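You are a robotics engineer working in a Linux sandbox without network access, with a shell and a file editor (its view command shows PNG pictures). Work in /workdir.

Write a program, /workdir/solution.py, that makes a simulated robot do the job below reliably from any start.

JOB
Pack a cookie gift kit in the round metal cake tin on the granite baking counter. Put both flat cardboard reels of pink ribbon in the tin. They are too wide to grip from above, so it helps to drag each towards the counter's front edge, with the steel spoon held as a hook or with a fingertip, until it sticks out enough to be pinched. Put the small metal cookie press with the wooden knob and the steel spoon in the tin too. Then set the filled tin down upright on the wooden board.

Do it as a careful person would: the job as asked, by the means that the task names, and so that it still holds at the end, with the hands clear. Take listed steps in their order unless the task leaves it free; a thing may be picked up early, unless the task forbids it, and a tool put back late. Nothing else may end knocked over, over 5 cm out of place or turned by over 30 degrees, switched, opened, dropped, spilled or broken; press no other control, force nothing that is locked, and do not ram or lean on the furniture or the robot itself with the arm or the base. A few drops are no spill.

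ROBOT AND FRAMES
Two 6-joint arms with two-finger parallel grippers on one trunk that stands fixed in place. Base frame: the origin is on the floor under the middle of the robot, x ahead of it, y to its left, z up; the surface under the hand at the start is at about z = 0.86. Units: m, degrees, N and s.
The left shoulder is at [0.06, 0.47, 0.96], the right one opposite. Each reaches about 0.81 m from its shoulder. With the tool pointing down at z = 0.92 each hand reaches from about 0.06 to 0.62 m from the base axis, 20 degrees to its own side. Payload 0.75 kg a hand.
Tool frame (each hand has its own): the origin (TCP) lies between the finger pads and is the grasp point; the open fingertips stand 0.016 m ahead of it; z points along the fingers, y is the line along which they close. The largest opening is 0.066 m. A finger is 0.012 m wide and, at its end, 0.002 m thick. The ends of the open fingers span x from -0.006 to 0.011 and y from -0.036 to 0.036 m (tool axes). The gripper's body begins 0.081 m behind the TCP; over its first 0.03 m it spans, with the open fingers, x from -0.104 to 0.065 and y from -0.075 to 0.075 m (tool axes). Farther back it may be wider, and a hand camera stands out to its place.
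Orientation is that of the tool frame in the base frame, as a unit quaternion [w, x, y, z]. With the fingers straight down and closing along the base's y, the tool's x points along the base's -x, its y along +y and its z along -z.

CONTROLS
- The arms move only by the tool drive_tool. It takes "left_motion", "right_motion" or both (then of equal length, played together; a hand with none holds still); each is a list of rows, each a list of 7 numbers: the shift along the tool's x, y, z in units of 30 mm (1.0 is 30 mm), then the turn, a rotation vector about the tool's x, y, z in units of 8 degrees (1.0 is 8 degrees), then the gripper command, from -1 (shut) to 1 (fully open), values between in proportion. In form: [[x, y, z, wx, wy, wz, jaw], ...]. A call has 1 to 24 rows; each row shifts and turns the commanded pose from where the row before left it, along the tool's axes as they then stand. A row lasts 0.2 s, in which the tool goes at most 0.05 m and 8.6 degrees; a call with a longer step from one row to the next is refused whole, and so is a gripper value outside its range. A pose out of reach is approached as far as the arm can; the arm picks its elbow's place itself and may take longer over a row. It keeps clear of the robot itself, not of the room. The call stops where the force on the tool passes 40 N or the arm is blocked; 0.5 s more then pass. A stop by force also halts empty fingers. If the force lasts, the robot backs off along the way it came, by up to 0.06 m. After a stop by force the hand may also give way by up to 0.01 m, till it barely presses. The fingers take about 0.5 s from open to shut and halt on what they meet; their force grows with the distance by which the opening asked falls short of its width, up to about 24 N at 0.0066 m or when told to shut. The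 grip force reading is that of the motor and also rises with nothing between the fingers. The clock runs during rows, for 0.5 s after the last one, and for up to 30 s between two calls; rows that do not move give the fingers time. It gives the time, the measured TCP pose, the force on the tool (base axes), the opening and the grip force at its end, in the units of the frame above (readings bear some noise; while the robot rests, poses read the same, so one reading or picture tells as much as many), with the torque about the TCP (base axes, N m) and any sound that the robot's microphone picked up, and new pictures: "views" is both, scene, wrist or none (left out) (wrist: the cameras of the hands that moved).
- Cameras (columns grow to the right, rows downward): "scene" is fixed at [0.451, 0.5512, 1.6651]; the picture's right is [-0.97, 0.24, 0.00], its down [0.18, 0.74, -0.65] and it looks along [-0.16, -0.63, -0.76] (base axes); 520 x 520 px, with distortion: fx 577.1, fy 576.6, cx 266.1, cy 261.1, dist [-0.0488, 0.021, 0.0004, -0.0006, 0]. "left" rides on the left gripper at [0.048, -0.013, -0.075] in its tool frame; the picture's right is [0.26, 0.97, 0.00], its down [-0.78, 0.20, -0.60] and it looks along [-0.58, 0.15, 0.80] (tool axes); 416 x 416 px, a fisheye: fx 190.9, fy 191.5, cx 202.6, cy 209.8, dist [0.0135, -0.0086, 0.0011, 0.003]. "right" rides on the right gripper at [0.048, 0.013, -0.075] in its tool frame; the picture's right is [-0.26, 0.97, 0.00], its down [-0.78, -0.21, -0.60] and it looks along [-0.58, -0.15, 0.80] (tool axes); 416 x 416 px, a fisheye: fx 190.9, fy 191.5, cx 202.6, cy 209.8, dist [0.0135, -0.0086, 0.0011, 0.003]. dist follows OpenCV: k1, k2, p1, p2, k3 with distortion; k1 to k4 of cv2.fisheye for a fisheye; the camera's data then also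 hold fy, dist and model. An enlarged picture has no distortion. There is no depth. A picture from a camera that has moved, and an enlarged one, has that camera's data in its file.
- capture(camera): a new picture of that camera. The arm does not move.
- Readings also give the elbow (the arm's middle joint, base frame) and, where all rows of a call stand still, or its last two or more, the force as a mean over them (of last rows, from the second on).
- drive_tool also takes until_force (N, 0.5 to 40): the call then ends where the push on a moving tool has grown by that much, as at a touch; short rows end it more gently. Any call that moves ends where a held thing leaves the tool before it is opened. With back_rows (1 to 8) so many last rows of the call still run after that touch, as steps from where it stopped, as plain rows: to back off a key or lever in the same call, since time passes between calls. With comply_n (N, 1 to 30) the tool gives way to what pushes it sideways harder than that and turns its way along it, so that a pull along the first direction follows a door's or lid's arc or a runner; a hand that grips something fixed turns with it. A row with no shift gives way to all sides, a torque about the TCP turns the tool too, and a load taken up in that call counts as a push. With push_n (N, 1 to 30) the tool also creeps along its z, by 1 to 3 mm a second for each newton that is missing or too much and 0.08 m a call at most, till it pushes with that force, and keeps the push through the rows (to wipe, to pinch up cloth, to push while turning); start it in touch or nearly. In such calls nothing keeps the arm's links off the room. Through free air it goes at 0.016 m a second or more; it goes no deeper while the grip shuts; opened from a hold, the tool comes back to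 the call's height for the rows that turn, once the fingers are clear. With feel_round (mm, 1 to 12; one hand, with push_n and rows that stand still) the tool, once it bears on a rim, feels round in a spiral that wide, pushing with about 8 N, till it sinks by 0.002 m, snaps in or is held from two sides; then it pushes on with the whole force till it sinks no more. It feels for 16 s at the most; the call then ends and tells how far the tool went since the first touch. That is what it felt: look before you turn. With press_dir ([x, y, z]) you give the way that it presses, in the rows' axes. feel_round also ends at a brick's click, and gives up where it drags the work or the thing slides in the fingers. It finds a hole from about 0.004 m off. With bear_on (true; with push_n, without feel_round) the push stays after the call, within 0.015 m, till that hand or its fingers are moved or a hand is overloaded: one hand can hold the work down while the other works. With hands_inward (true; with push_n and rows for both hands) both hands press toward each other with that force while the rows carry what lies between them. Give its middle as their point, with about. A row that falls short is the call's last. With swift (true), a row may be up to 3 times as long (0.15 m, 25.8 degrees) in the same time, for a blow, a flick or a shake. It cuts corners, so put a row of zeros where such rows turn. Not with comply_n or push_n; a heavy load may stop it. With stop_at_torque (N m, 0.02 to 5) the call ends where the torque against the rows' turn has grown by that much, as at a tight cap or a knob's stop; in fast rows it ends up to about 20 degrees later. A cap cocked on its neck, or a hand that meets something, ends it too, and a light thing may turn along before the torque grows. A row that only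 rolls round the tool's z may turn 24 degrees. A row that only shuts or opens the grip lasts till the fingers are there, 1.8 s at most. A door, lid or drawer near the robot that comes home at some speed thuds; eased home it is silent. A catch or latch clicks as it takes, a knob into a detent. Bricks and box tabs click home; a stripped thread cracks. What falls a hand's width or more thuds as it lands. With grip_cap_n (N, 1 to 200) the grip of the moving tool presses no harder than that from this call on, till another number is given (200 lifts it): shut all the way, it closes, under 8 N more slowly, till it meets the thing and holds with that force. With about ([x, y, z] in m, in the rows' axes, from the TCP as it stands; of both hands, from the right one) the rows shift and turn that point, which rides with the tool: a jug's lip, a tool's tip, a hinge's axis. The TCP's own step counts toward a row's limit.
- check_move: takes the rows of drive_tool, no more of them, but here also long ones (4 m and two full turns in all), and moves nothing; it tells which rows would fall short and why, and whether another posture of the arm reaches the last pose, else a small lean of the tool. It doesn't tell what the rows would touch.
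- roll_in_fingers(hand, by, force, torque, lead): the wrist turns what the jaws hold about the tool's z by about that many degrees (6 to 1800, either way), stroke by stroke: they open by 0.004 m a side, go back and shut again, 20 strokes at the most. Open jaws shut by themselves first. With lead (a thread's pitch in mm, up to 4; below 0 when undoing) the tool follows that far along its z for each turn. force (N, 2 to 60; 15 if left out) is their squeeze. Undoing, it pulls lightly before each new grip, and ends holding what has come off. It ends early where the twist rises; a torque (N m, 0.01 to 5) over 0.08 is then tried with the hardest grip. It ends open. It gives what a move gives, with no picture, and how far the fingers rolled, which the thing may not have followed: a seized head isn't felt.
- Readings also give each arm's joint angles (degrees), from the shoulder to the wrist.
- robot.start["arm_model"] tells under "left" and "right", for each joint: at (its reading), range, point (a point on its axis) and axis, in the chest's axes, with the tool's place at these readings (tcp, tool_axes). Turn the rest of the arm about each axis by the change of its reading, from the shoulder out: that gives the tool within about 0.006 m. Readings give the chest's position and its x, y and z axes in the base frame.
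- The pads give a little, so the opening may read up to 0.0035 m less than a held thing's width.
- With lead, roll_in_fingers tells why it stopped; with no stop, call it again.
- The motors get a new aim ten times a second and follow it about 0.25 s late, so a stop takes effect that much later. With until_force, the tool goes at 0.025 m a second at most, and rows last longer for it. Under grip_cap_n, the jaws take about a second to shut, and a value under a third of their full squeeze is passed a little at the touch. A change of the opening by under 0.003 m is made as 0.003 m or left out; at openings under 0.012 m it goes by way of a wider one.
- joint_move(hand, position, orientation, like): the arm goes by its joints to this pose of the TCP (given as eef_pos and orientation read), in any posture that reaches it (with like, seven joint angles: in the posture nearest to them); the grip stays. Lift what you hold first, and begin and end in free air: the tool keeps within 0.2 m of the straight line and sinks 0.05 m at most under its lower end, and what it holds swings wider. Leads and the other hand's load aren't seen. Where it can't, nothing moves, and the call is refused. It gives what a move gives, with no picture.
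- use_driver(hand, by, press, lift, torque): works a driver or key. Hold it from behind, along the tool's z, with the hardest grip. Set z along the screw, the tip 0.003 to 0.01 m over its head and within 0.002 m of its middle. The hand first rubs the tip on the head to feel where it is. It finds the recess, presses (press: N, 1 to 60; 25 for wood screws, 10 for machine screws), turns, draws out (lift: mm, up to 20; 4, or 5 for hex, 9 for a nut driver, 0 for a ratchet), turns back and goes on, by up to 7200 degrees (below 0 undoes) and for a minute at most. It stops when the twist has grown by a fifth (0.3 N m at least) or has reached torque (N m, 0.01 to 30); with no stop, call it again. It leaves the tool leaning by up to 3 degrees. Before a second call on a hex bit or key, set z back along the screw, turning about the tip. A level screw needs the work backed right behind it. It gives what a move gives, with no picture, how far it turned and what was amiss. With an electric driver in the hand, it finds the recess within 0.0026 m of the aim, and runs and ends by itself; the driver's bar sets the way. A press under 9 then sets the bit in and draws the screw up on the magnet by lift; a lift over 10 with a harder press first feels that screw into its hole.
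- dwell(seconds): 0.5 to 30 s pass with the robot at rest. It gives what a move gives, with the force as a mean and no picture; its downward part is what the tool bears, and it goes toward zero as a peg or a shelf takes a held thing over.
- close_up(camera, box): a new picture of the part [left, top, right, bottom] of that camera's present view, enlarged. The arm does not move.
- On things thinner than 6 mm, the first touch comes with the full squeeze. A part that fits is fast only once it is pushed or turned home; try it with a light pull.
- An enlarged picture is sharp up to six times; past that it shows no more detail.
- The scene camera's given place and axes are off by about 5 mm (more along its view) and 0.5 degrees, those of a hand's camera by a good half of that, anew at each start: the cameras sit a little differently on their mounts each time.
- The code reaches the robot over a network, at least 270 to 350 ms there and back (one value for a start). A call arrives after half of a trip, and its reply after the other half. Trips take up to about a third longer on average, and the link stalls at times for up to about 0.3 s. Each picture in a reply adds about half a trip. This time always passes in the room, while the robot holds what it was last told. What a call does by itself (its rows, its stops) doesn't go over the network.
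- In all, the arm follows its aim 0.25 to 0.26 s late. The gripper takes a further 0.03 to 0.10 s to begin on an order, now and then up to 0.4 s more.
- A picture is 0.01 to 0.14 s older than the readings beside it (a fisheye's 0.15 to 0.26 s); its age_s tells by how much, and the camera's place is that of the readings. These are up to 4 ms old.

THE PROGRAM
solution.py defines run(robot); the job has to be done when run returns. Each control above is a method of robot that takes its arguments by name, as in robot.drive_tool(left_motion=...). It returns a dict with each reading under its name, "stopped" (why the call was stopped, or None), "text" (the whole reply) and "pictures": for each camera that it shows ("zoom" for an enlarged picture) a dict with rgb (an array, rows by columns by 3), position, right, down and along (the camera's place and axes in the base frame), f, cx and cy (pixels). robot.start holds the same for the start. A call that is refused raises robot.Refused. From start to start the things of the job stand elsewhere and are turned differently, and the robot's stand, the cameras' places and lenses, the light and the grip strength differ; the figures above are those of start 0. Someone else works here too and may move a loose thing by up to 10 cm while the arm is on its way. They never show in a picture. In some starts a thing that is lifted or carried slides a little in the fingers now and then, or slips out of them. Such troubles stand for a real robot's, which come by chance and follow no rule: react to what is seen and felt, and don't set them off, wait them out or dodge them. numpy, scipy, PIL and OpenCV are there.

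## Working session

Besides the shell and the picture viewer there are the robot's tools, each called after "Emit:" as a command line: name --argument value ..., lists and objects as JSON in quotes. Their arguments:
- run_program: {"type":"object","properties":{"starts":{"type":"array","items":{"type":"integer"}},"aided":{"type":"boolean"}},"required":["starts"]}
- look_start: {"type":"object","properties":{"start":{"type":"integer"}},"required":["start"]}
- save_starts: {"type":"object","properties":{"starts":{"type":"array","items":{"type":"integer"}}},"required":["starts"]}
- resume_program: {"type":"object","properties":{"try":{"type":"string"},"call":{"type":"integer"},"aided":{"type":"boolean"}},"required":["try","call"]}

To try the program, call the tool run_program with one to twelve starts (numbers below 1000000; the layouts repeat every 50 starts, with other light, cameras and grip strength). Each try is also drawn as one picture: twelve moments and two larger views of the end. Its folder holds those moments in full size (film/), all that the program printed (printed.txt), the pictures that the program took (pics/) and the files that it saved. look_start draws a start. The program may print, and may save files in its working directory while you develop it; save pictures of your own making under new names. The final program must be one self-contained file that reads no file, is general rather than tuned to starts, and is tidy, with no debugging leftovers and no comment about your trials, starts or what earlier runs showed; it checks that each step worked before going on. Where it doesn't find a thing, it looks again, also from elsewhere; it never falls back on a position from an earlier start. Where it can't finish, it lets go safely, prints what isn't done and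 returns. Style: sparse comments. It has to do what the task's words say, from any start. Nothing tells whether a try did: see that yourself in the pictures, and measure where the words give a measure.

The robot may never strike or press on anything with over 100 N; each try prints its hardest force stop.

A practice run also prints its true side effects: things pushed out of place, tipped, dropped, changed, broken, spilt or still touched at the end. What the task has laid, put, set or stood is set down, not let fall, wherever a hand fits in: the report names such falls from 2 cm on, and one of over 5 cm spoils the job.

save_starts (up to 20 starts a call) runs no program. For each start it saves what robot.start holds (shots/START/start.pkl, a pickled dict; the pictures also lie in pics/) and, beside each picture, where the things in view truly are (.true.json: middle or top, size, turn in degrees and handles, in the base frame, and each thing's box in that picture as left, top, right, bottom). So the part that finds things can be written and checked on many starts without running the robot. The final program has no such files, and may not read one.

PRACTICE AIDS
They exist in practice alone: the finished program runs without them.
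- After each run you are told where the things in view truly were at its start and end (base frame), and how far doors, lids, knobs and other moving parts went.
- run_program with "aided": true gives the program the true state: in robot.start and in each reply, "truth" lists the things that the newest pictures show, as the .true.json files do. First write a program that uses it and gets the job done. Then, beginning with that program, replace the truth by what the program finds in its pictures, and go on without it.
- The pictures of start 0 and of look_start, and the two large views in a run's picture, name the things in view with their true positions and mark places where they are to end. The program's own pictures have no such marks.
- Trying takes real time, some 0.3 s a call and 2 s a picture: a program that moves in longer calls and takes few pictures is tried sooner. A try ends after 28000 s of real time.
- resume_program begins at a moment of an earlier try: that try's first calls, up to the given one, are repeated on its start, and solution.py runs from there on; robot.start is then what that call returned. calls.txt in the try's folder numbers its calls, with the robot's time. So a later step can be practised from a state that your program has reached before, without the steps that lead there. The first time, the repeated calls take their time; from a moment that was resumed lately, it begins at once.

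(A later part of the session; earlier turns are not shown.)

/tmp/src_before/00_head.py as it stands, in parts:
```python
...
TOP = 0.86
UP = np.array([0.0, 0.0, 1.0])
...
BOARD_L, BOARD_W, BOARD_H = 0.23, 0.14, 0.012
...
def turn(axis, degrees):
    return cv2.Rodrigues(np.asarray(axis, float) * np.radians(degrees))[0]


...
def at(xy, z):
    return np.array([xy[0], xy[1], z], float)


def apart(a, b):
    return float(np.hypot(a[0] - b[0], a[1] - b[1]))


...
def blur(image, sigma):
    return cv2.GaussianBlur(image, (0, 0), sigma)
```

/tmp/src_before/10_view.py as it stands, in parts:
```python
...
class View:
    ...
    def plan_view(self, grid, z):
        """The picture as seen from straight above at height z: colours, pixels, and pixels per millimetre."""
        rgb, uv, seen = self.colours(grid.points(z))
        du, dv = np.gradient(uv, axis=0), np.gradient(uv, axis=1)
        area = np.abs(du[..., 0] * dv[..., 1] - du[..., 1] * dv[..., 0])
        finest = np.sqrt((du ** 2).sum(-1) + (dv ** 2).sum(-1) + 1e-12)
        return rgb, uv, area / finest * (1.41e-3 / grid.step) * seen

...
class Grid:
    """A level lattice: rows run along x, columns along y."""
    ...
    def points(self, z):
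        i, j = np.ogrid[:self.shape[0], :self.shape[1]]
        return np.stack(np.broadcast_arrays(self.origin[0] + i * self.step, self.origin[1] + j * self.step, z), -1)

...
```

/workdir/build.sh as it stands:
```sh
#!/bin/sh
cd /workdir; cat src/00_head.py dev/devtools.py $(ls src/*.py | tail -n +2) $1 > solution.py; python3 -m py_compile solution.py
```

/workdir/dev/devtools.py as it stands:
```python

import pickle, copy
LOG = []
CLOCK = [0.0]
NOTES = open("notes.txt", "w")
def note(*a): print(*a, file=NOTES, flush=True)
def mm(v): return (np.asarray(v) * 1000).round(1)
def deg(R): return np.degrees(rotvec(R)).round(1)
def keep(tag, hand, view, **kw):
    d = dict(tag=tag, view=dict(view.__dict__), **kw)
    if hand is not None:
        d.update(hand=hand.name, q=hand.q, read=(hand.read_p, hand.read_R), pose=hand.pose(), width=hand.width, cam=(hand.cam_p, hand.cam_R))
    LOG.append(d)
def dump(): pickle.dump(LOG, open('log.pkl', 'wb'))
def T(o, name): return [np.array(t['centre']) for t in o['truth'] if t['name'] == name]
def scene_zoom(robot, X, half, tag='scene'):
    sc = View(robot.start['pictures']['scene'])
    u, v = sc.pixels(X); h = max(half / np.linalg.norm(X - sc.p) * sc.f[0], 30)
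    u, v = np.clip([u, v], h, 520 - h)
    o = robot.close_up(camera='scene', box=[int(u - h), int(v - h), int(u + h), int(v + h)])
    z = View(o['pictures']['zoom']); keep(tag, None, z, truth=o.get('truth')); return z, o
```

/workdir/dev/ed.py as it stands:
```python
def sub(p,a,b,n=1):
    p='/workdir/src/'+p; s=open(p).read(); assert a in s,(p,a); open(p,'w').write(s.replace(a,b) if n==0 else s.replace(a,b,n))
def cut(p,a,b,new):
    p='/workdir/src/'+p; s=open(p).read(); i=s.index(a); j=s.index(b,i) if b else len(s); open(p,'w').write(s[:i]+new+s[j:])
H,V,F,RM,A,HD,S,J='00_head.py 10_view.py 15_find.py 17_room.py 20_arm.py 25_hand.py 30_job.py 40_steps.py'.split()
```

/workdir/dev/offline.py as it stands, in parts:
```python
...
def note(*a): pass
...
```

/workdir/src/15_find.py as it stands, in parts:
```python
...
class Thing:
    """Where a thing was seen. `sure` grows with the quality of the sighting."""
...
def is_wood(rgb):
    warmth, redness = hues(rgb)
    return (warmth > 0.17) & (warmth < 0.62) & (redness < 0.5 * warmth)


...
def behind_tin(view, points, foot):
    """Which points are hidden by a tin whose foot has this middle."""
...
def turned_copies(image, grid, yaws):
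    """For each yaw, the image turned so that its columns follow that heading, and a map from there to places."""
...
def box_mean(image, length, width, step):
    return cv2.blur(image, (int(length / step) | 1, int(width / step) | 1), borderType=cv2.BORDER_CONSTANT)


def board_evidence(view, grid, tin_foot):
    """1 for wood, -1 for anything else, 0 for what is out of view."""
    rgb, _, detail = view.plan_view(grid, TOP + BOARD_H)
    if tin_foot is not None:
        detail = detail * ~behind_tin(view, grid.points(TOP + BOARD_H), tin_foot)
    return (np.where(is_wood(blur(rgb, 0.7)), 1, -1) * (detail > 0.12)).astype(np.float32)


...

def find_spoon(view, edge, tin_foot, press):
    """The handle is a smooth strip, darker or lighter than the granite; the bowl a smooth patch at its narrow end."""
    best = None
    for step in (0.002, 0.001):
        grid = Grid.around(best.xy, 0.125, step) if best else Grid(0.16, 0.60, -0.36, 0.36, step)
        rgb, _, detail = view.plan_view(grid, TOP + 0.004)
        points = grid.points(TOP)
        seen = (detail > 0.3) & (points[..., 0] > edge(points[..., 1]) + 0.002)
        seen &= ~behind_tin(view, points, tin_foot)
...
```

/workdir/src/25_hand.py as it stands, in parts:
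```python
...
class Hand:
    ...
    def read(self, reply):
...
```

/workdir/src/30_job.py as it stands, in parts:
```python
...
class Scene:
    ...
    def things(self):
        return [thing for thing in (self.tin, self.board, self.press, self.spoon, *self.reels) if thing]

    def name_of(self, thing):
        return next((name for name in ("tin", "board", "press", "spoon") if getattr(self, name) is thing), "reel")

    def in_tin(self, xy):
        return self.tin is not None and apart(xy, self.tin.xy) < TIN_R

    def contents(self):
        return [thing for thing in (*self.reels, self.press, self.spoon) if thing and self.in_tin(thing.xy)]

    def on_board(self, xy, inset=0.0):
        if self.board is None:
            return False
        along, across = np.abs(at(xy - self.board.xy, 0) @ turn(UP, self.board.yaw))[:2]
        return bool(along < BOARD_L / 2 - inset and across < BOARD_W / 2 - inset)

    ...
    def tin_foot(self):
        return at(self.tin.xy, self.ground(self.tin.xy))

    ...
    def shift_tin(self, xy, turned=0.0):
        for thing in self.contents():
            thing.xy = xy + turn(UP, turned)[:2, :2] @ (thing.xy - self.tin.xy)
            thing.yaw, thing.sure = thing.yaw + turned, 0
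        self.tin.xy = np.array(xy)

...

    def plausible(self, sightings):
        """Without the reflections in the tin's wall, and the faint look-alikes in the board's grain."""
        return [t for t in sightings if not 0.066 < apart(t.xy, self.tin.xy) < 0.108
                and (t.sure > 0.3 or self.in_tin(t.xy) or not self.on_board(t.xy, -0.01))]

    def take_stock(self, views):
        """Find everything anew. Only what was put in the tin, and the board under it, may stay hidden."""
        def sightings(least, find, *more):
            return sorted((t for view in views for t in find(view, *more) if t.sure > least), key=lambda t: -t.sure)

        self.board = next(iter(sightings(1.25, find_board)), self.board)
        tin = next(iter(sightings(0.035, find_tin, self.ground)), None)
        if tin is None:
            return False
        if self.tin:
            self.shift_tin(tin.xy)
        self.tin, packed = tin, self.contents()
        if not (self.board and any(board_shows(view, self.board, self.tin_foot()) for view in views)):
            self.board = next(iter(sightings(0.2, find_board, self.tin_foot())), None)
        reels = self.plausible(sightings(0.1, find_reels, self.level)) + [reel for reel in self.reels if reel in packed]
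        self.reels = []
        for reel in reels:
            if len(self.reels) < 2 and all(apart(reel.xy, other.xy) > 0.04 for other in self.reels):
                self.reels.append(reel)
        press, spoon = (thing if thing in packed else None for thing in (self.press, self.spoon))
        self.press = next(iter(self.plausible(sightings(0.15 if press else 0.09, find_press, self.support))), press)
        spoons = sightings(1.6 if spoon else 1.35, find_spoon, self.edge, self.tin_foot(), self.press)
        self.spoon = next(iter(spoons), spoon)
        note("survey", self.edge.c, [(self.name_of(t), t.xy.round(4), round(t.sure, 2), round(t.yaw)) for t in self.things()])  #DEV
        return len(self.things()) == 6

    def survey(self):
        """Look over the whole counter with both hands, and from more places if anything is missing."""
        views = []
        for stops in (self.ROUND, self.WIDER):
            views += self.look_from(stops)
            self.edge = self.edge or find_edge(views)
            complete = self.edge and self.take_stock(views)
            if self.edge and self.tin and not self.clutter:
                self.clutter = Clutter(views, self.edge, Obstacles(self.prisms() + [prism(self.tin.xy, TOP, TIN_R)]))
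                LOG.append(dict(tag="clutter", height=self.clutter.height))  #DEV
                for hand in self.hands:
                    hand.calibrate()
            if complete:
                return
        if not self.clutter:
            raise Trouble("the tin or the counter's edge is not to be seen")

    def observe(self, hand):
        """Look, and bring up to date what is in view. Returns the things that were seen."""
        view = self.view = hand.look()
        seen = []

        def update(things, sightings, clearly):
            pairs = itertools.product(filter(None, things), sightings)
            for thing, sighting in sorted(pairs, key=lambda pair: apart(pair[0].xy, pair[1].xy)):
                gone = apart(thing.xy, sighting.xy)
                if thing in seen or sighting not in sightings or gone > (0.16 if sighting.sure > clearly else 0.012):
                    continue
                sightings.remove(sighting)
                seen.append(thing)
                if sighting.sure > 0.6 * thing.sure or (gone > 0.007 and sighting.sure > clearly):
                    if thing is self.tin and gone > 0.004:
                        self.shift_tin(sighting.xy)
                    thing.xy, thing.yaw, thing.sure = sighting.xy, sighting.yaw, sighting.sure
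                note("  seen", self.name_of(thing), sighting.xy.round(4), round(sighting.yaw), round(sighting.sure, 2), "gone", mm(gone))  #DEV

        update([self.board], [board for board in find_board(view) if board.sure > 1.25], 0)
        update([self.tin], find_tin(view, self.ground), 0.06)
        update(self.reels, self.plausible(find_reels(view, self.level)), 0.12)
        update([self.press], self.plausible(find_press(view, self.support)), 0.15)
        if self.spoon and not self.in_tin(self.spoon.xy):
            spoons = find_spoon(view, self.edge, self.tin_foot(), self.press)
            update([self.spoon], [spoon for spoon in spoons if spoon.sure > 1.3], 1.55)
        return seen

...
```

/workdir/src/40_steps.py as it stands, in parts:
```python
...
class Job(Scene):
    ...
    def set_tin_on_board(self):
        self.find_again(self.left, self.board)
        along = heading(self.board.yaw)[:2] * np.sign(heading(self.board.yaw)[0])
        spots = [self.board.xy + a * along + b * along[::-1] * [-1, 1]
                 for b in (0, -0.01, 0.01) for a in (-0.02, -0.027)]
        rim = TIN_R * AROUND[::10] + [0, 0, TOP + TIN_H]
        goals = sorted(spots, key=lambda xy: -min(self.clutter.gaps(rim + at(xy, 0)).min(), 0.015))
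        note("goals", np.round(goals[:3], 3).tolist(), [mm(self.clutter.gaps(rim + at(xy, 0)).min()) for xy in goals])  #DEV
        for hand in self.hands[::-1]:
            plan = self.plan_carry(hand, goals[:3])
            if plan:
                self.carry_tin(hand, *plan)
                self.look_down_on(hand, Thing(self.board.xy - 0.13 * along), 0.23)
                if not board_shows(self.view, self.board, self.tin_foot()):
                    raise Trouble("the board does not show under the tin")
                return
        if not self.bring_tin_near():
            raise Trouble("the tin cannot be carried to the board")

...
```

```bash
cd /workdir && cat > /tmp/e1.py <<'EOF'
exec(open('/workdir/dev/ed.py').read())
cut(F,'def board_evidence','def find_spoon(', '''def board_evidence(view, grid, tin_foot, least=0.12):
    """1 for wood, -1 for anything else, 0 for what is out of view."""
    rgb, _, detail = view.plan_view(grid, TOP + BOARD_H)
    if tin_foot is not None:
        detail = detail * ~behind_tin(view, grid.points(TOP + BOARD_H), tin_foot)
    return (np.where(is_wood(blur(rgb, 0.7)), 1, -1) * (detail > least)).astype(np.float32)


def board_shows(view, board, tin_foot):
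    """Whether the board lies where it was seen, as far as the tin leaves it in view; None if too little shows."""
    grid = Grid.around(board.xy, 0.17, 0.003)
    evidence = board_evidence(view, grid, tin_foot, 0.3)
    along, across, _ = np.moveaxis(np.abs((grid.points(0) - at(board.xy, 0)) @ turn(UP, board.yaw)), -1, 0)
    beyond = np.maximum(along - BOARD_L / 2, across - BOARD_W / 2)
    inside, around = evidence[beyond < -0.006], evidence[(beyond > 0.014) & (beyond < 0.04)]
    note("  board shows", (inside > 0).sum(), (inside < 0).sum(), (around > 0).sum(), (around < 0).sum())  #DEV
    wood, amiss = (inside > 0).sum(), (inside < 0).sum() + (around > 0).sum()
    if amiss > 40 + 0.3 * wood:
        return False
    return True if wood >= 20 else None


def find_board(view, tin_foot=None):
    """The board in full view or, given the tin's foot, with a part of it hidden by the tin."""
    best = None
    for step in (0.005, 0.002):
        grid = Grid.around(best.xy, 0.16, step) if best else Grid(0.2, 0.75, -0.25, 0.45, step)
        evidence = board_evidence(view, grid, tin_foot)
        yaws = best.yaw + np.arange(-5, 5.1, 1) if best else np.arange(-90, 90, 6)
        best = Thing((0, 0), 0)
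        for yaw, image, place in turned_copies(evidence, grid, yaws):
            score = 2.33 * box_mean(image, BOARD_L, BOARD_W, step)
            score -= 1.33 * box_mean(image, BOARD_L + 0.027, BOARD_W + 0.027, step)
            if score.max() > best.sure:
                best = Thing(place(np.argwhere(score > score.max() - 1e-3).mean(0)), score.max(), yaw)
        if best.sure < (0.75 if tin_foot is None else 0.2):
            return []
    return [best]


''')
cut(S,'    def plausible','    def survey', '''    def plausible(self, sightings):
        """Without the reflections in the tin's wall, and the faint look-alikes in the board's grain."""
        return [t for t in sightings if not 0.066 < apart(t.xy, self.tin.xy) < 0.108
                and (t.sure > 0.33 or self.in_tin(t.xy) or not self.on_board(t.xy, -0.025))]

    def take_stock(self, views):
        """Find everything anew. Only what was put in the tin, and the board under it, may stay hidden."""
        def sightings(least, find, *more):
            return sorted((t for view in views for t in find(view, *more) if t.sure > least), key=lambda t: -t.sure)

        def likeliest(found, packed, count, spacing):
            def rank(t):
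                return (t.sure if t in found else 0) + 0.2 * any(apart(t.xy, other.xy) < 0.025 for other in packed)

            kept = []
            for thing in sorted(found + packed, key=rank, reverse=True):
                if all(apart(thing.xy, other.xy) > spacing for other in kept):
                    kept.append(thing)
            return kept[:count]

        board = next(iter(sightings(1.25, find_board)), None)
        self.board = board or self.board
        tin = next(iter(sightings(0.035, find_tin, self.ground)), None)
        if tin is None:
            return False
        if self.tin:
            self.shift_tin(tin.xy)
        self.tin, packed = tin, self.contents()
        if board is None:
            shows = [board_shows(view, self.board, self.tin_foot()) for view in views] if self.board else [False]
            if True not in shows and False in shows:
                boards = sightings(0.2, find_board, self.tin_foot())
                self.board = next((b for b in boards if apart(b.xy, tin.xy) < BOARD_L or b.sure > 0.75), None)
        reels = self.plausible(sightings(0.1, find_reels, self.level))
        self.reels = likeliest(reels, [reel for reel in self.reels if reel in packed], 2, 0.04)
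        presses = self.plausible(sightings(0.09, find_press, self.support))
        self.press = next(iter(likeliest(presses, [self.press] * (self.press in packed), 1, 0.04)), None)
        spoon = self.spoon if self.spoon in packed else None
        spoons = sightings(1.6 if spoon else 1.35, find_spoon, self.edge, self.tin_foot(), self.press)
        self.spoon = next(iter(spoons), spoon)
        note("survey", self.edge.c, [(self.name_of(t), t.xy.round(4), round(t.sure, 2), round(t.yaw)) for t in self.things()])  #DEV
        return len(self.things()) == 6

''')
sub(S,'''                if thing in seen or sighting not in sightings or gone > (0.16 if sighting.sure > clearly else 0.012):
                    continue
''','''                leeway = 0.012 if sighting.sure < clearly else 0.03 if thing in packed and sighting.sure < 0.3 else 0.16
                if thing in seen or sighting not in sightings or gone > leeway:
                    continue
''')
sub(S,'''        seen = []

        def update''','''        seen, packed = [], self.contents()

        def update''')
sub(J,'''                if not board_shows(self.view, self.board, self.tin_foot()):
''','''                if board_shows(self.view, self.board, self.tin_foot()) is False:
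''')
sub(J,"for a in (-0.02, -0.027)]","for a in (-0.016, -0.024)]")
EOF
python3 /tmp/e1.py && cat dev/n.sh && cat dev/state.py dev/offline.py && W=220 sh dev/n.sh 012_start5 | tail -80
```

```text
#!/bin/sh
# usage: n.sh RUN [from] [to] : notes without routine moves
grep -n "" /workdir/runs/$1/notes.txt | sed -n "${2:-1},${3:-9999}p" | grep -v " move \| jaws " | sed 's/np.float64//g; s/np.int64//g; s/array//g; s/ hidden.*//; s/  */ /g' | cut -c1-${W:-210}
exec(open('/workdir/dev/offline.py').read())
class FakeRobot:
    def __init__(s,n): s.start=start(n)
def clutter_from(height):
    c=Clutter.__new__(Clutter); c.grid=Grid(0.1,0.8,-0.6,0.5,0.01); c.height=height
    c.distance=(distance_transform_edt(np.arange(46)>=height[...,None])-0.5)*0.01
    return c
def truth_of(n):
    out={}
    for f in glob.glob(f'/workdir/shots/{n}/pics/*.true.json'):
        for t in json.load(open(f))['things']:
            out.setdefault(t['name'],[])
            if 'centre' in t and not any(apart(t['centre'],u['centre'])<0.01 for u in out[t['name']]): out[t['name']].append(t)
    return out
import re
def job_at(run,k):
    """A Job as it stood at log entry k, with things placed by the truth."""
    n=int(run.split('start')[1]); L=loadlog(run); J=Job(FakeRobot(n if n<40 else 0))
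    J.clutter=clutter_from([d for d in L if d['tag']=='clutter'][0]['height'])
    line=[l for l in open(f'/workdir/runs/{run}/notes.txt') if l.startswith('survey')][0]
    J.edge=np.poly1d([float(x) for x in re.search(r'\[(.*?)\]',line).group(1).split()])
    return J,L
def put(hand,d):
    hand.q=d['q']; hand.read_p,hand.read_R=d['read']; hand.width=d['width']
    hand.rest_p=d['pose'][0]-hand.read_p; hand.rest_R=d['pose'][1]@hand.read_R.T
import sys;sys.path.append("/workdir")
import glob,pickle,json,time,sys
from PIL import Image,ImageDraw
for _f in sorted(glob.glob('/workdir/src/*.py')): exec(compile(open(_f).read(),_f,'exec'))
def note(*a): pass
def keep(*a,**k): pass
def mm(v): return (np.asarray(v) * 1000).round(1)
def deg(R): return np.degrees(rotvec(R)).round(1)
def mkview(d):
    v=View.__new__(View);v.__dict__.update(d['view'] if 'view' in d else d);return v
def loadlog(p): return pickle.load(open(glob.glob(f'/workdir/runs/{p}/log.pkl')[0],'rb'))
def start(s): return pickle.load(open(f'/workdir/shots/{s}/start.pkl','rb'))
def sheet(ims,cols,path='/workdir/pics/a.png'):
    ims=[i if isinstance(i,Image.Image) else Image.fromarray(np.clip(i,0,255).astype(np.uint8)) for i in ims]
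    w=max(i.size[0] for i in ims)+3;h=max(i.size[1] for i in ims)+3
    o=Image.new('RGB',(w*cols,h*((len(ims)+cols-1)//cols)))
    for k,i in enumerate(ims):o.paste(i,(w*(k%cols),h*(k//cols)))
    o.save(path)
np.set_printoptions(suppress=True,linewidth=170)
353:left look 52 137 pos [0.3987 0.1379 1.0163] surprise [-1.7 0.6 -0.5] [-0.2 -0.3 0.1]
355:left look 53 97 pos [0.5163 0.0271 1.0193] surprise [-0.8 0.5 -0.3] [0.1 0. 0.1]
357:left look 54 111 pos [0.2748 0.0331 1.0118] surprise [3. 0.2 1.8] [-0. 0.1 -0.2]
360:right look 55 170 pos [ 0.417 -0.0355 1.0095] surprise [-1. -0.4 0.6] [-0. -0.1 -0. ]
362:right look 56 128 pos [ 0.5462 -0.1198 1.0326] surprise [-1. 0.4 -0.6] [ 0.1 -0.1 -0. ]
364:right look 57 116 pos [ 0.2847 -0.2016 1.0182] surprise [2.5 1.1 0.8] [-0.1 0.1 -0. ]
365:survey [0.006 0.276] [('tin', ([0.4899, 0.1545]), 0.06, 0), ('press', ([0.3893, 0.1083]), (0.22), 0), ('spoon', ([0.5176, 0.162 ]), 0, 174), ('reel', ([0.5277, 0.1607]), (0.12), 0), ('reel', ([0.4526, 0.1286]), (0.11
366:===== the press in the tin
367:press down left 10 -0.2 ((([0.46008889, 0.1338 ]), 0.003), -70.3894192818576) 5.0
368:press left 10
371:left look 58 115 pos [0.378 0.1071 0.9452] surprise [-2.2 -0.9 -0.5] [ 0.3 0.1 -0.1]
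372: seen reel [0.5324 0.1645] 0 0.09 gone 6.0
373: seen press [0.3827 0.0932] 0 0.24 gone 16.5
374:MOVED the press has moved
375:===== the press in the tin
376:press down left 0 -0.2 ((([0.46008889, 0.1338 ]), 0.003), -70.3894192818576) 5.0
377:press left 0
379:left look 59 107 pos [0.3862 0.0941 0.9523] surprise [-0.2 0.1 -0.4] [ 0.1 -0.1 0. ]
380: seen reel [0.5317 0.1673] 0 0.09 gone 3.0
381: seen press [0.3888 0.0916] 0 0.24 gone 6.2
388:TROUBLE the press is not in the fingers
394:left look 60 102 pos [0.3005 0.1498 1.08 ] surprise [ 2.6 0.8 -0.2] [-0.4 0.1 0.2]
396:left look 61 113 pos [0.4159 0.0603 1.0578] surprise [-2. 0.2 -0.2] [-0.1 -0.2 0.1]
398:left look 62 128 pos [0.3351 0.0676 1.0823] surprise [1.5 0. 0.6] [ 0.1 0.2 -0.1]
401:right look 63 171 pos [ 0.3562 -0.2959 1.077 ] surprise [-0.3 0.3 -1. ] [ 0. -0.1 0.1]
403:right look 64 166 pos [ 0.4675 -0.1785 1.0594] surprise [-1.4 -1. 0.3] [ 0. -0.1 0. ]
405:right look 65 130 pos [ 0.3442 -0.0786 1.0793] surprise [ 1.2 -0.5 0.1] [0. 0.1 0.1]
408:left look 66 101 pos [0.2642 0.2678 1.0287] surprise [-0.3 -1.5 -0.3] [ 0.1 -0.1 -0.1]
410:left look 67 129 pos [0.4011 0.1414 1.014 ] surprise [-1.2 0.7 -0.2] [-0.1 -0.1 0.1]
412:left look 68 98 pos [0.517 0.0284 1.0187] surprise [-1. 0.8 0. ] [-0. -0.1 -0. ]
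414:left look 69 105 pos [0.273 0.0288 1.0119] surprise [ 3. -0.1 1.6] [0.1 0.1 0. ]
417:right look 70 160 pos [ 0.4217 -0.0412 1.0054] surprise [-1.1 -0.5 0.4] [-0. -0.1 -0.1]
419:right look 71 127 pos [ 0.5475 -0.1195 1.0346] surprise [-1.1 0.1 -0.5] [ 0. -0. -0.1]
421:right look 72 117 pos [ 0.2838 -0.1966 1.0185] surprise [2.7 1.5 0.6] [-0.1 0.1 -0. ]
422:survey [0.006 0.276] [('tin', ([0.4933, 0.1488]), 0.05, 0), ('press', ([0.3915, 0.1097]), (0.23), 0), ('spoon', ([0.521 , 0.1562]), 0, 174), ('reel', ([0.5294, 0.1686]), (0.12), 0), ('reel', ([0.4592, 0.1249]), (0.11
423:===== the press in the tin
424:press down left 10 -5.1 ((([0.46600784, 0.12963569]), 0.003), -70.58395985473496) 5.0
425:press left 10
428:left look 73 102 pos [0.3799 0.1053 0.9448] surprise [-2.5 -0.6 -0.6] [ 0.2 0. -0.2]
429: seen press [0.3865 0.093 ] 0 0.18 gone 17.5
430:MOVED the press has moved
431:===== the press in the tin
432:press down left 0 -5.1 ((([0.46600784, 0.12963569]), 0.003), -70.58395985473496) 5.0
433:press left 0
435:left look 74 94 pos [0.3898 0.0934 0.9531] surprise [ 0.2 0.4 -0.2] [ 0.1 -0. 0. ]
436: seen reel [0.5362 0.1689] 0 0.1 gone 6.8
437: seen press [0.3913 0.0932] 0 0.2 gone 4.8
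442:TROUBLE the press is not in the fingers
448:left look 75 110 pos [0.305 0.1504 1.08 ] surprise [ 2.1 0.1 -0.5] [-0.3 -0. 0.2]
450:left look 76 118 pos [0.4152 0.0614 1.0561] surprise [-1.4 0.3 -0.3] [-0.2 -0.1 -0. ]
452:left look 77 129 pos [0.3329 0.0657 1.082 ] surprise [1.3 0.3 0.5] [ 0.1 0.2 -0. ]
455:right look 78 189 pos [ 0.3623 -0.3034 1.0758] surprise [-0.4 0.6 -0.6] [-0.1 -0.1 0.1]
457:right look 79 168 pos [ 0.4695 -0.1752 1.0572] surprise [-1.2 -1.1 0.2] [ 0.2 0. -0.1]
459:right look 80 128 pos [ 0.3416 -0.0802 1.0795] surprise [ 1.4 -0.4 0.2] [-0. 0. 0.1]
460:survey [0.006 0.276] [('tin', ([0.4945, 0.1507]), 0.05, 0), ('press', ([0.4718, 0.1021]), (0.14), 0), ('spoon', ([0.5221, 0.1582]), 0, 174), ('reel', ([0.4665, 0.1252]), (0.11), 0), ('reel', ([0.5366, 0.1672]), (0.11
463:left look 81 102 pos [0.2729 0.2692 1.026 ] surprise [-0.4 -1.7 0. ] [ 0.1 0. -0.1]
465:left look 82 125 pos [0.3984 0.1385 1.0179] surprise [-1.2 1.1 -0.5] [-0.3 -0.2 0.1]
467:left look 83 97 pos [0.5159 0.0277 1.0228] surprise [-1. 0.3 -0.3] [ 0.1 -0. -0. ]
469:left look 84 108 pos [0.2773 0.0287 1.0072] surprise [2.5 0.2 2. ] [ 0.1 0.2 -0.1]
472:right look 85 166 pos [ 0.4253 -0.0453 1.0078] surprise [-0.9 -0.6 0.4] [-0.1 0. 0.1]
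474:right look 86 124 pos [ 0.5475 -0.118 1.0361] surprise [-1.3 0.3 -0.6] [ 0.1 -0. -0.1]
476:right look 87 114 pos [ 0.2843 -0.2013 1.0166] surprise [2.5 0.9 0.7] [-0.1 0. 0.2]
477:survey [0.006 0.276] [('tin', ([0.498 , 0.1497]), 0.05, 0), ('press', ([0.3957, 0.1092]), (0.19), 0), ('spoon', ([0.5257, 0.1572]), 0, 174), ('reel', ([0.535 , 0.1694]), (0.14), 0), ('reel', ([0.4665, 0.1252]), (0.11
478:===== the press in the tin
479:press down left 10 -4.2 ((([0.47281789, 0.13013474]), 0.003), -70.32105811100392) 5.0
480:press left 10
483:left look 88 108 pos [0.3847 0.1004 0.9399] surprise [-2.3 -1. -0.9] [ 0.2 -0.2 0. ]
484: seen press [0.3923 0.0908] 0 0.18 gone 18.7
485:MOVED the press has moved
486:===== the press in the tin
487:press down left 0 -4.2 ((([0.47281789, 0.13013474]), 0.003), -70.32105811100392) 5.0
488:press left 0
490:left look 89 98 pos [0.3968 0.0894 0.9548] surprise [ 0.4 0.1 -0.1] [-0.1 0.1 -0.1]
491: seen reel [0.541 0.1704] 0 0.09 gone 6.1
493:left look 90 143 pos [0.4265 0.1052 1.01 ] surprise [ 0.5 0.4 -0.5] [-0.1 -0. 0. ]
494: seen tin [0.4924 0.1508] 0 0.04 gone 5.7
495: seen reel [0.4565 0.1249] 0 0.13 gone 4.6
496: seen reel [0.5361 0.1668] 0 0.13 gone 4.7
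497: seen press [0.4508 0.1368] 0 0.16 gone 74.4
498:MOVED the press has moved
```

```bash
cd /workdir && ./build.sh
```

```text
(no output)
```

Emit:
run_program --starts '[7,8,9,10,11,12]' --aided true

```text
start 7: the program ran to its end; ended at 279 s after 136 calls; force stops 0; side effects: none; picture: runs/013_start7/film.png
truly, at the start (base frame, m): ribbon reel middle [0.255, -0.072, 0.871], turned -78.0 degrees; round cake tin middle [0.44, -0.162, 0.89], turned -166.0 degrees; ribbon reel middle [0.273, -0.185, 0.871], turned 161.0 degrees; star cookie press middle [0.393, 0.02, 0.88], turned 90.0 degrees; table spoon middle [0.291, 0.11, 0.863], turned -87.0 degrees; wooden spice board middle [0.45, 0.16, 0.866], turned -180.0 degrees; dish of apricot glaze middle [0.37, -0.37, 0.873], turned 90.0 degrees; stand mixer bowl middle [0.49, 0.33, 0.954], turned -90.0 degrees; stand mixer tilt head middle [0.548, 0.35, 1.15], turned to -0.0 degrees (shut 0.0, open 55.0); kitchen scale tare button middle [0.604, -0.025, 0.879], slid to -0.0 (shut 0.0, open 0.002); plain layer gateau middle [0.65, -0.33, 0.978], turned 90.0 degrees; icing turntable plate middle [0.65, -0.33, 0.946], turned to 0.0 degrees (shut 0.0, open 360.0); baking counter second drawer middle [0.408, -0.26, 0.716], slid to 0.0 (shut 0.0, open 0.38); pastry brush middle [0.37, -0.5, 0.866], turned 180.0 degrees; stand mixer speed dial middle [0.64, 0.294, 1.01], turned to 0.0 degrees (shut 0.0, open 120.0); icing turntable middle [0.65, -0.33, 0.9], turned -90.0 degrees
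truly, at the end (base frame, m): ribbon reel middle [0.255, -0.072, 0.871], turned -78.0 degrees; round cake tin middle [0.44, -0.162, 0.89], turned -166.0 degrees; ribbon reel middle [0.451, -0.157, 0.874], turned -171.0 degrees; star cookie press middle [0.393, 0.02, 0.88], turned 90.0 degrees; table spoon middle [0.291, 0.11, 0.863], turned -87.0 degrees; wooden spice board middle [0.45, 0.16, 0.866], turned -180.0 degrees; dish of apricot glaze middle [0.37, -0.37, 0.873], turned 90.0 degrees; pastry brush middle [0.37, -0.5, 0.866], turned 180.0 degrees; stand mixer bowl middle [0.49, 0.33, 0.954], turned -90.0 degrees; stand mixer whisk middle [0.49, 0.35, 0.947], turned to 0.0 degrees (shut 0.0, open 360.0)
truly, parts that move: stand mixer tilt head turns from 0 (shut) to 55 (open) degrees: -0 at the start, -0 to -0 on the way, -0 at the end; kitchen scale tare button slides from 0 (shut) to 2 (open) mm: -0 at the start, -0 to -0 on the way, -0 at the end; icing turntable plate turns from 0 (shut) to 360 (open) degrees: 0 at the start, 0 to 0 on the way, 0 at the end; baking counter second drawer slides from 0 (shut) to 380 (open) mm: 0 at the start, 0 to 0 on the way, 0 at the end; stand mixer speed dial turns from 0 (shut) to 120 (open) degrees: 0 at the start, 0 to 0 on the way, 0 at the end; stand mixer whisk turns from 0 (shut) to 360 (open) degrees: 0 at the start, 0 to 0 on the way, 0 at the end; baking counter first drawer slides from 0 (shut) to 380 (open) mm: 0 at the start, 0 to 0 on the way, 0 at the end; tart shell iron lid turns from 0 (shut) to 100 (open) degrees: -0 at the start, -0 to -0 on the way, -0 at the end
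the press has moved
no room for a fingertip on the reel
the press has moved
no room for a fingertip on the reel
the press has moved
no room for a fingertip on the reel
the press has moved
no room for a fingertip on the reel
the press has moved
no room for a fingertip on the reel
Not done: both reels in the tin; the press in the tin; the spoon in the tin; the tin on the board

start 8: the program ran to its end; ended at 674 s after 318 calls; force stops 0; side effects: none; picture: runs/013_start8/film.png
truly, at the start (base frame, m): ribbon reel middle [0.326, -0.135, 0.871], turned 40.0 degrees; round cake tin middle [0.48, -0.18, 0.89], turned 90.0 degrees; ribbon reel middle [0.262, -0.323, 0.871], turned 4.0 degrees; star cookie press middle [0.393, -0.03, 0.88], turned 90.0 degrees; table spoon middle [0.243, 0.098, 0.863], turned -84.0 degrees; wooden spice board middle [0.45, 0.11, 0.866], turned -180.0 degrees; dish of apricot glaze middle [0.37, -0.42, 0.873], turned 90.0 degrees; stand mixer bowl middle [0.49, 0.28, 0.954], turned -90.0 degrees; stand mixer whisk middle [0.49, 0.3, 0.947], turned to 0.0 degrees (shut 0.0, open 360.0); stand mixer tilt head middle [0.548, 0.3, 1.15], turned to -0.0 degrees (shut 0.0, open 55.0); plain layer gateau middle [0.65, -0.38, 0.978], turned 90.0 degrees; pastry brush middle [0.37, -0.55, 0.866], turned 180.0 degrees; icing turntable plate middle [0.65, -0.38, 0.946], turned to 0.0 degrees (shut 0.0, open 360.0); baking counter second drawer middle [0.408, -0.31, 0.716], slid to 0.0 (shut 0.0, open 0.38); kitchen scale tare button middle [0.604, -0.075, 0.879], slid to -0.0 (shut 0.0, open 0.002); icing turntable middle [0.65, -0.38, 0.9], turned -90.0 degrees
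truly, at the end (base frame, m): ribbon reel middle [0.455, 0.053, 0.886], turned 95.0 degrees; round cake tin middle [0.414, 0.068, 0.902], turned 129.0 degrees; ribbon reel middle [0.395, 0.107, 0.886], turned 111.0 degrees; star cookie press middle [0.387, 0.034, 0.895], turned 98.0 degrees; table spoon middle [0.433, 0.053, 0.92], turned 131.0 degrees; wooden spice board middle [0.45, 0.11, 0.866], turned -180.0 degrees; dish of apricot glaze middle [0.37, -0.42, 0.873], turned 90.0 degrees; stand mixer whisk middle [0.49, 0.3, 0.947], turned to 0.0 degrees (shut 0.0, open 360.0); stand mixer bowl middle [0.49, 0.28, 0.954], turned -90.0 degrees; stand mixer tilt head middle [0.548, 0.3, 1.15], turned to -0.0 degrees (shut 0.0, open 55.0)
truly, parts that move: stand mixer whisk turns from 0 (shut) to 360 (open) degrees: 0 at the start, 0 to 0 on the way, 0 at the end; stand mixer tilt head turns from 0 (shut) to 55 (open) degrees: -0 at the start, -0 to -0 on the way, -0 at the end; icing turntable plate turns from 0 (shut) to 360 (open) degrees: 0 at the start, 0 to 0 on the way, 0 at the end; baking counter second drawer slides from 0 (shut) to 380 (open) mm: 0 at the start, 0 to 0 on the way, 0 at the end; kitchen scale tare button slides from 0 (shut) to 2 (open) mm: -0 at the start, -0 to -0 on the way, -0 at the end; stand mixer speed dial turns from 0 (shut) to 120 (open) degrees: 0 at the start, 0 to 0 on the way, 0 at the end; baking counter first drawer slides from 0 (shut) to 380 (open) mm: 0 at the start, 0 to 0 on the way, 0 at the end
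the right arm stopped: fell short
the board is not to be seen
the board is not to be seen
the board is not to be seen
the board is not to be seen
Not done: the tin on the board

start 9: the program ran to its end; ended at 603 s after 287 calls; force stops 2, the hardest at 52 N; side effects: none; picture: runs/013_start9/film.png
truly, at the start (base frame, m): ribbon reel middle [0.284, -0.092, 0.871], turned -3.0 degrees; round cake tin middle [0.443, -0.176, 0.89], turned -90.0 degrees; ribbon reel middle [0.259, -0.248, 0.871], turned 51.0 degrees; star cookie press middle [0.393, 0.02, 0.88], turned 90.0 degrees; table spoon middle [0.28, 0.182, 0.863], turned 94.0 degrees; wooden spice board middle [0.45, 0.16, 0.866], turned -180.0 degrees; dish of apricot glaze middle [0.37, -0.37, 0.873], turned 90.0 degrees; stand mixer bowl middle [0.49, 0.33, 0.954], turned -90.0 degrees; stand mixer whisk middle [0.49, 0.35, 0.947], turned to 0.0 degrees (shut 0.0, open 360.0); kitchen scale tare button middle [0.604, -0.025, 0.879], slid to -0.0 (shut 0.0, open 0.002); plain layer gateau middle [0.65, -0.33, 0.978], turned 90.0 degrees; stand mixer tilt head middle [0.548, 0.35, 1.15], turned to -0.0 degrees (shut 0.0, open 55.0); icing turntable plate middle [0.65, -0.33, 0.946], turned to 0.0 degrees (shut 0.0, open 360.0); baking counter second drawer middle [0.408, -0.26, 0.716], slid to 0.0 (shut 0.0, open 0.38); pastry brush middle [0.37, -0.5, 0.866], turned 180.0 degrees; icing turntable middle [0.65, -0.33, 0.9], turned -90.0 degrees
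truly, at the end (base frame, m): ribbon reel middle [0.403, 0.184, 0.886], turned 103.0 degrees; round cake tin middle [0.431, 0.149, 0.902], turned -31.0 degrees; ribbon reel middle [0.473, 0.159, 0.886], turned 140.0 degrees; star cookie press middle [0.407, 0.11, 0.895], turned -90.0 degrees; table spoon middle [0.439, 0.119, 0.921], turned 129.0 degrees; wooden spice board middle [0.45, 0.16, 0.866], turned -180.0 degrees; dish of apricot glaze middle [0.37, -0.37, 0.873], turned 90.0 degrees; pastry brush middle [0.37, -0.5, 0.866], turned 180.0 degrees; stand mixer bowl middle [0.49, 0.33, 0.954], turned -90.0 degrees; stand mixer whisk middle [0.49, 0.35, 0.947], turned to 0.0 degrees (shut 0.0, open 360.0)
truly, parts that move: stand mixer whisk turns from 0 (shut) to 360 (open) degrees: 0 at the start, 0 to 0 on the way, 0 at the end; kitchen scale tare button slides from 0 (shut) to 2 (open) mm: -0 at the start, -0 to -0 on the way, -0 at the end; stand mixer tilt head turns from 0 (shut) to 55 (open) degrees: -0 at the start, -0 to -0 on the way, -0 at the end; icing turntable plate turns from 0 (shut) to 360 (open) degrees: 0 at the start, 0 to 0 on the way, 0 at the end; baking counter second drawer slides from 0 (shut) to 380 (open) mm: 0 at the start, 0 to 0 on the way, 0 at the end; stand mixer speed dial turns from 0 (shut) to 120 (open) degrees: 0 at the start, 0 to 0 on the way, 0 at the end; baking counter first drawer slides from 0 (shut) to 380 (open) mm: 0 at the start, 0 to 0 on the way, 0 at the end; tart shell iron lid turns from 0 (shut) to 100 (open) degrees: -0 at the start, -0 to -0 on the way, -0 at the end
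the spoon is not in the fingers
the spoon is not in the fingers
the spoon is not in the fingers
the spoon does not show in the tin
Done.

start 10: the program ran to its end; ended at 453 s after 211 calls; force stops 0; side effects: none; picture: runs/013_start10/film.png
truly, at the start (base frame, m): ribbon reel middle [0.29, -0.04, 0.871], turned 17.0 degrees; round cake tin middle [0.467, -0.127, 0.89], turned -179.0 degrees; ribbon reel middle [0.268, -0.201, 0.871], turned -128.0 degrees; star cookie press middle [0.448, 0.009, 0.88], turned 86.0 degrees; table spoon middle [0.263, 0.113, 0.863], turned 64.0 degrees; wooden spice board middle [0.45, 0.16, 0.866], turned -180.0 degrees; dish of apricot glaze middle [0.37, -0.37, 0.873], turned 90.0 degrees; stand mixer bowl middle [0.49, 0.33, 0.954], turned -90.0 degrees; stand mixer whisk middle [0.49, 0.35, 0.947], turned to 0.0 degrees (shut 0.0, open 360.0); stand mixer tilt head middle [0.548, 0.35, 1.15], turned to -0.0 degrees (shut 0.0, open 55.0); kitchen scale tare button middle [0.604, -0.025, 0.879], slid to -0.0 (shut 0.0, open 0.002); stand mixer speed dial middle [0.64, 0.294, 1.01], turned to 0.0 degrees (shut 0.0, open 120.0); baking counter second drawer middle [0.408, -0.26, 0.716], slid to 0.0 (shut 0.0, open 0.38); stand mixer middle [0.538, 0.35, 0.977], turned -90.0 degrees
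truly, at the end (base frame, m): ribbon reel middle [0.393, 0.176, 0.886], turned 126.0 degrees; round cake tin middle [0.423, 0.149, 0.902], turned -116.0 degrees; ribbon reel middle [0.464, 0.16, 0.886], turned -33.0 degrees; star cookie press middle [0.407, 0.109, 0.895], turned -144.0 degrees; table spoon middle [0.448, 0.136, 0.921], turned 151.0 degrees; wooden spice board middle [0.45, 0.16, 0.866], turned 180.0 degrees; dish of apricot glaze middle [0.37, -0.37, 0.873], turned 90.0 degrees; pastry brush middle [0.37, -0.5, 0.866], turned 180.0 degrees; stand mixer bowl middle [0.49, 0.33, 0.954], turned -90.0 degrees; stand mixer whisk middle [0.49, 0.35, 0.947], turned to 0.0 degrees (shut 0.0, open 360.0)
truly, parts that move: stand mixer whisk turns from 0 (shut) to 360 (open) degrees: 0 at the start, 0 to 0 on the way, 0 at the end; stand mixer tilt head turns from 0 (shut) to 55 (open) degrees: -0 at the start, -0 to -0 on the way, -0 at the end; kitchen scale tare button slides from 0 (shut) to 2 (open) mm: -0 at the start, -0 to -0 on the way, -0 at the end; stand mixer speed dial turns from 0 (shut) to 120 (open) degrees: 0 at the start, 0 to 0 on the way, 0 at the end; baking counter second drawer slides from 0 (shut) to 380 (open) mm: 0 at the start, 0 to 0 on the way, 0 at the end; baking counter first drawer slides from 0 (shut) to 380 (open) mm: 0 at the start, 0 to 0 on the way, 0 at the end; icing turntable plate turns from 0 (shut) to 360 (open) degrees: 0 at the start, 0 to 0 on the way, 0 at the end; tart shell iron lid turns from 0 (shut) to 100 (open) degrees: -0 at the start, -0 to -0 on the way, -0 at the end
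the right arm stopped: fell short
Done.

start 11: the program ran to its end; ended at 642 s after 299 calls; force stops 2, the hardest at 40 N; side effects: none; picture: runs/013_start11/film.png
truly, at the start (base frame, m): ribbon reel middle [0.288, -0.164, 0.871], turned 13.0 degrees; round cake tin middle [0.48, -0.18, 0.89], turned 90.0 degrees; ribbon reel middle [0.307, -0.276, 0.871], turned -48.0 degrees; star cookie press middle [0.393, -0.03, 0.88], turned 90.0 degrees; table spoon middle [0.3, 0.02, 0.863], turned -180.0 degrees; wooden spice board middle [0.45, 0.11, 0.866], turned -180.0 degrees; dish of apricot glaze middle [0.37, -0.42, 0.873], turned 90.0 degrees; stand mixer bowl middle [0.49, 0.281, 0.954], turned -90.0 degrees; stand mixer whisk middle [0.49, 0.3, 0.947], turned to 0.0 degrees (shut 0.0, open 360.0); stand mixer tilt head middle [0.547, 0.3, 1.15], turned to -0.0 degrees (shut 0.0, open 55.0); kitchen scale tare button middle [0.604, -0.075, 0.879], slid to -0.0 (shut 0.0, open 0.002); stand mixer speed dial middle [0.64, 0.244, 1.01], turned to 0.0 degrees (shut 0.0, open 120.0); stand mixer middle [0.537, 0.3, 0.977], turned -90.0 degrees; pastry brush middle [0.37, -0.55, 0.866], turned -180.0 degrees; plain layer gateau middle [0.65, -0.38, 0.978], turned 90.0 degrees
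truly, at the end (base frame, m): ribbon reel middle [0.469, 0.101, 0.886], turned 76.0 degrees; round cake tin middle [0.424, 0.102, 0.902], turned 124.0 degrees; ribbon reel middle [0.413, 0.145, 0.886], turned 23.0 degrees; star cookie press middle [0.401, 0.069, 0.895], turned 109.0 degrees; table spoon middle [0.44, 0.075, 0.921], turned 120.0 degrees; wooden spice board middle [0.45, 0.11, 0.866], turned -180.0 degrees; dish of apricot glaze middle [0.37, -0.42, 0.873], turned 90.0 degrees; stand mixer whisk middle [0.49, 0.3, 0.947], turned to 0.0 degrees (shut 0.0, open 360.0); stand mixer bowl middle [0.49, 0.281, 0.954], turned -90.0 degrees; stand mixer tilt head middle [0.547, 0.3, 1.15], turned to -0.0 degrees (shut 0.0, open 55.0); pastry brush middle [0.37, -0.55, 0.866], turned -180.0 degrees
truly, parts that move: stand mixer whisk turns from 0 (shut) to 360 (open) degrees: 0 at the start, 0 to 0 on the way, 0 at the end; stand mixer tilt head turns from 0 (shut) to 55 (open) degrees: -0 at the start, -0 to -0 on the way, -0 at the end; kitchen scale tare button slides from 0 (shut) to 2 (open) mm: -0 at the start, -0 to -0 on the way, -0 at the end; stand mixer speed dial turns from 0 (shut) to 120 (open) degrees: 0 at the start, 0 to 0 on the way, 0 at the end; baking counter first drawer slides from 0 (shut) to 380 (open) mm: 0 at the start, 0 to 0 on the way, 0 at the end; icing turntable plate turns from 0 (shut) to 360 (open) degrees: 0 at the start, 0 to 0 on the way, 0 at the end; baking counter second drawer slides from 0 (shut) to 380 (open) mm: 0 at the start, 0 to 0 on the way, 0 at the end
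the spoon has moved
the spoon is out of reach
the left arm stopped: stopped in row 1 (left hand): the force on the tool passed its limit at 40 N (the readings are from after the stop); the commanded pose is now the measured one
the left arm stopped: stopped in row 1 (left hand): the force on the tool passed its limit at 40 N (the readings are from after the stop); the commanded pose is now the measured one
Done.

start 12: the program ran to its end; ended at 613 s after 282 calls; force stops 2, the hardest at 40 N; side effects: none; picture: runs/013_start12/film.png
truly, at the start (base frame, m): ribbon reel middle [0.266, -0.091, 0.871], turned 139.0 degrees; round cake tin middle [0.471, -0.173, 0.89], turned -87.0 degrees; ribbon reel middle [0.263, -0.209, 0.871], turned -85.0 degrees; star cookie press middle [0.393, -0.03, 0.88], turned 90.0 degrees; table spoon middle [0.3, 0.02, 0.863], turned 180.0 degrees; wooden spice board middle [0.45, 0.11, 0.866], turned -180.0 degrees; dish of apricot glaze middle [0.37, -0.42, 0.873], turned 90.0 degrees; stand mixer bowl middle [0.49, 0.28, 0.954], turned -90.0 degrees; stand mixer tilt head middle [0.548, 0.3, 1.15], turned to -0.0 degrees (shut 0.0, open 55.0); plain layer gateau middle [0.65, -0.38, 0.978], turned 90.0 degrees; icing turntable plate middle [0.65, -0.38, 0.946], turned to 0.0 degrees (shut 0.0, open 360.0); pastry brush middle [0.37, -0.55, 0.866], turned 180.0 degrees; baking counter second drawer middle [0.408, -0.31, 0.716], slid to 0.0 (shut 0.0, open 0.38); icing turntable middle [0.65, -0.38, 0.9], turned -90.0 degrees; stand mixer speed dial middle [0.64, 0.244, 1.01], turned to 0.0 degrees (shut 0.0, open 120.0); stand mixer middle [0.538, 0.3, 0.977], turned -90.0 degrees
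truly, at the end (base frame, m): ribbon reel middle [0.412, 0.142, 0.886], turned -149.0 degrees; round cake tin middle [0.422, 0.098, 0.902], turned -57.0 degrees; ribbon reel middle [0.462, 0.088, 0.886], turned -33.0 degrees; star cookie press middle [0.392, 0.069, 0.895], turned 88.0 degrees; table spoon middle [0.437, 0.071, 0.921], turned 120.0 degrees; wooden spice board middle [0.45, 0.11, 0.866], turned -180.0 degrees; dish of apricot glaze middle [0.37, -0.42, 0.873], turned 90.0 degrees; stand mixer whisk middle [0.49, 0.3, 0.947], turned to 0.0 degrees (shut 0.0, open 360.0); stand mixer bowl middle [0.49, 0.28, 0.954], turned -90.0 degrees; stand mixer tilt head middle [0.548, 0.3, 1.15], turned to -0.0 degrees (shut 0.0, open 55.0); pastry brush middle [0.37, -0.55, 0.866], turned 180.0 degrees
truly, parts that move: stand mixer tilt head turns from 0 (shut) to 55 (open) degrees: -0 at the start, -0 to -0 on the way, -0 at the end; icing turntable plate turns from 0 (shut) to 360 (open) degrees: 0 at the start, 0 to 0 on the way, 0 at the end; baking counter second drawer slides from 0 (shut) to 380 (open) mm: 0 at the start, 0 to 0 on the way, 0 at the end; stand mixer speed dial turns from 0 (shut) to 120 (open) degrees: 0 at the start, 0 to 0 on the way, 0 at the end; baking counter first drawer slides from 0 (shut) to 380 (open) mm: 0 at the start, 0 to 0 on the way, 0 at the end; stand mixer whisk turns from 0 (shut) to 360 (open) degrees: 0 at the start, 0 to 0 on the way, 0 at the end; kitchen scale tare button slides from 0 (shut) to 2 (open) mm: -0 at the start, -0 to -0 on the way, -0 at the end
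the spoon has moved
the press has moved
the spoon is out of reach
the left arm stopped: stopped in row 1 (left hand): the force on the tool passed its limit at 40 N (the readings are from after the stop); the commanded pose is now the measured one
the left arm stopped: stopped in row 3 (left hand): the force on the tool passed its limit at 40 N (the readings are from after the stop); the commanded pose is now the measured one
Done.
```

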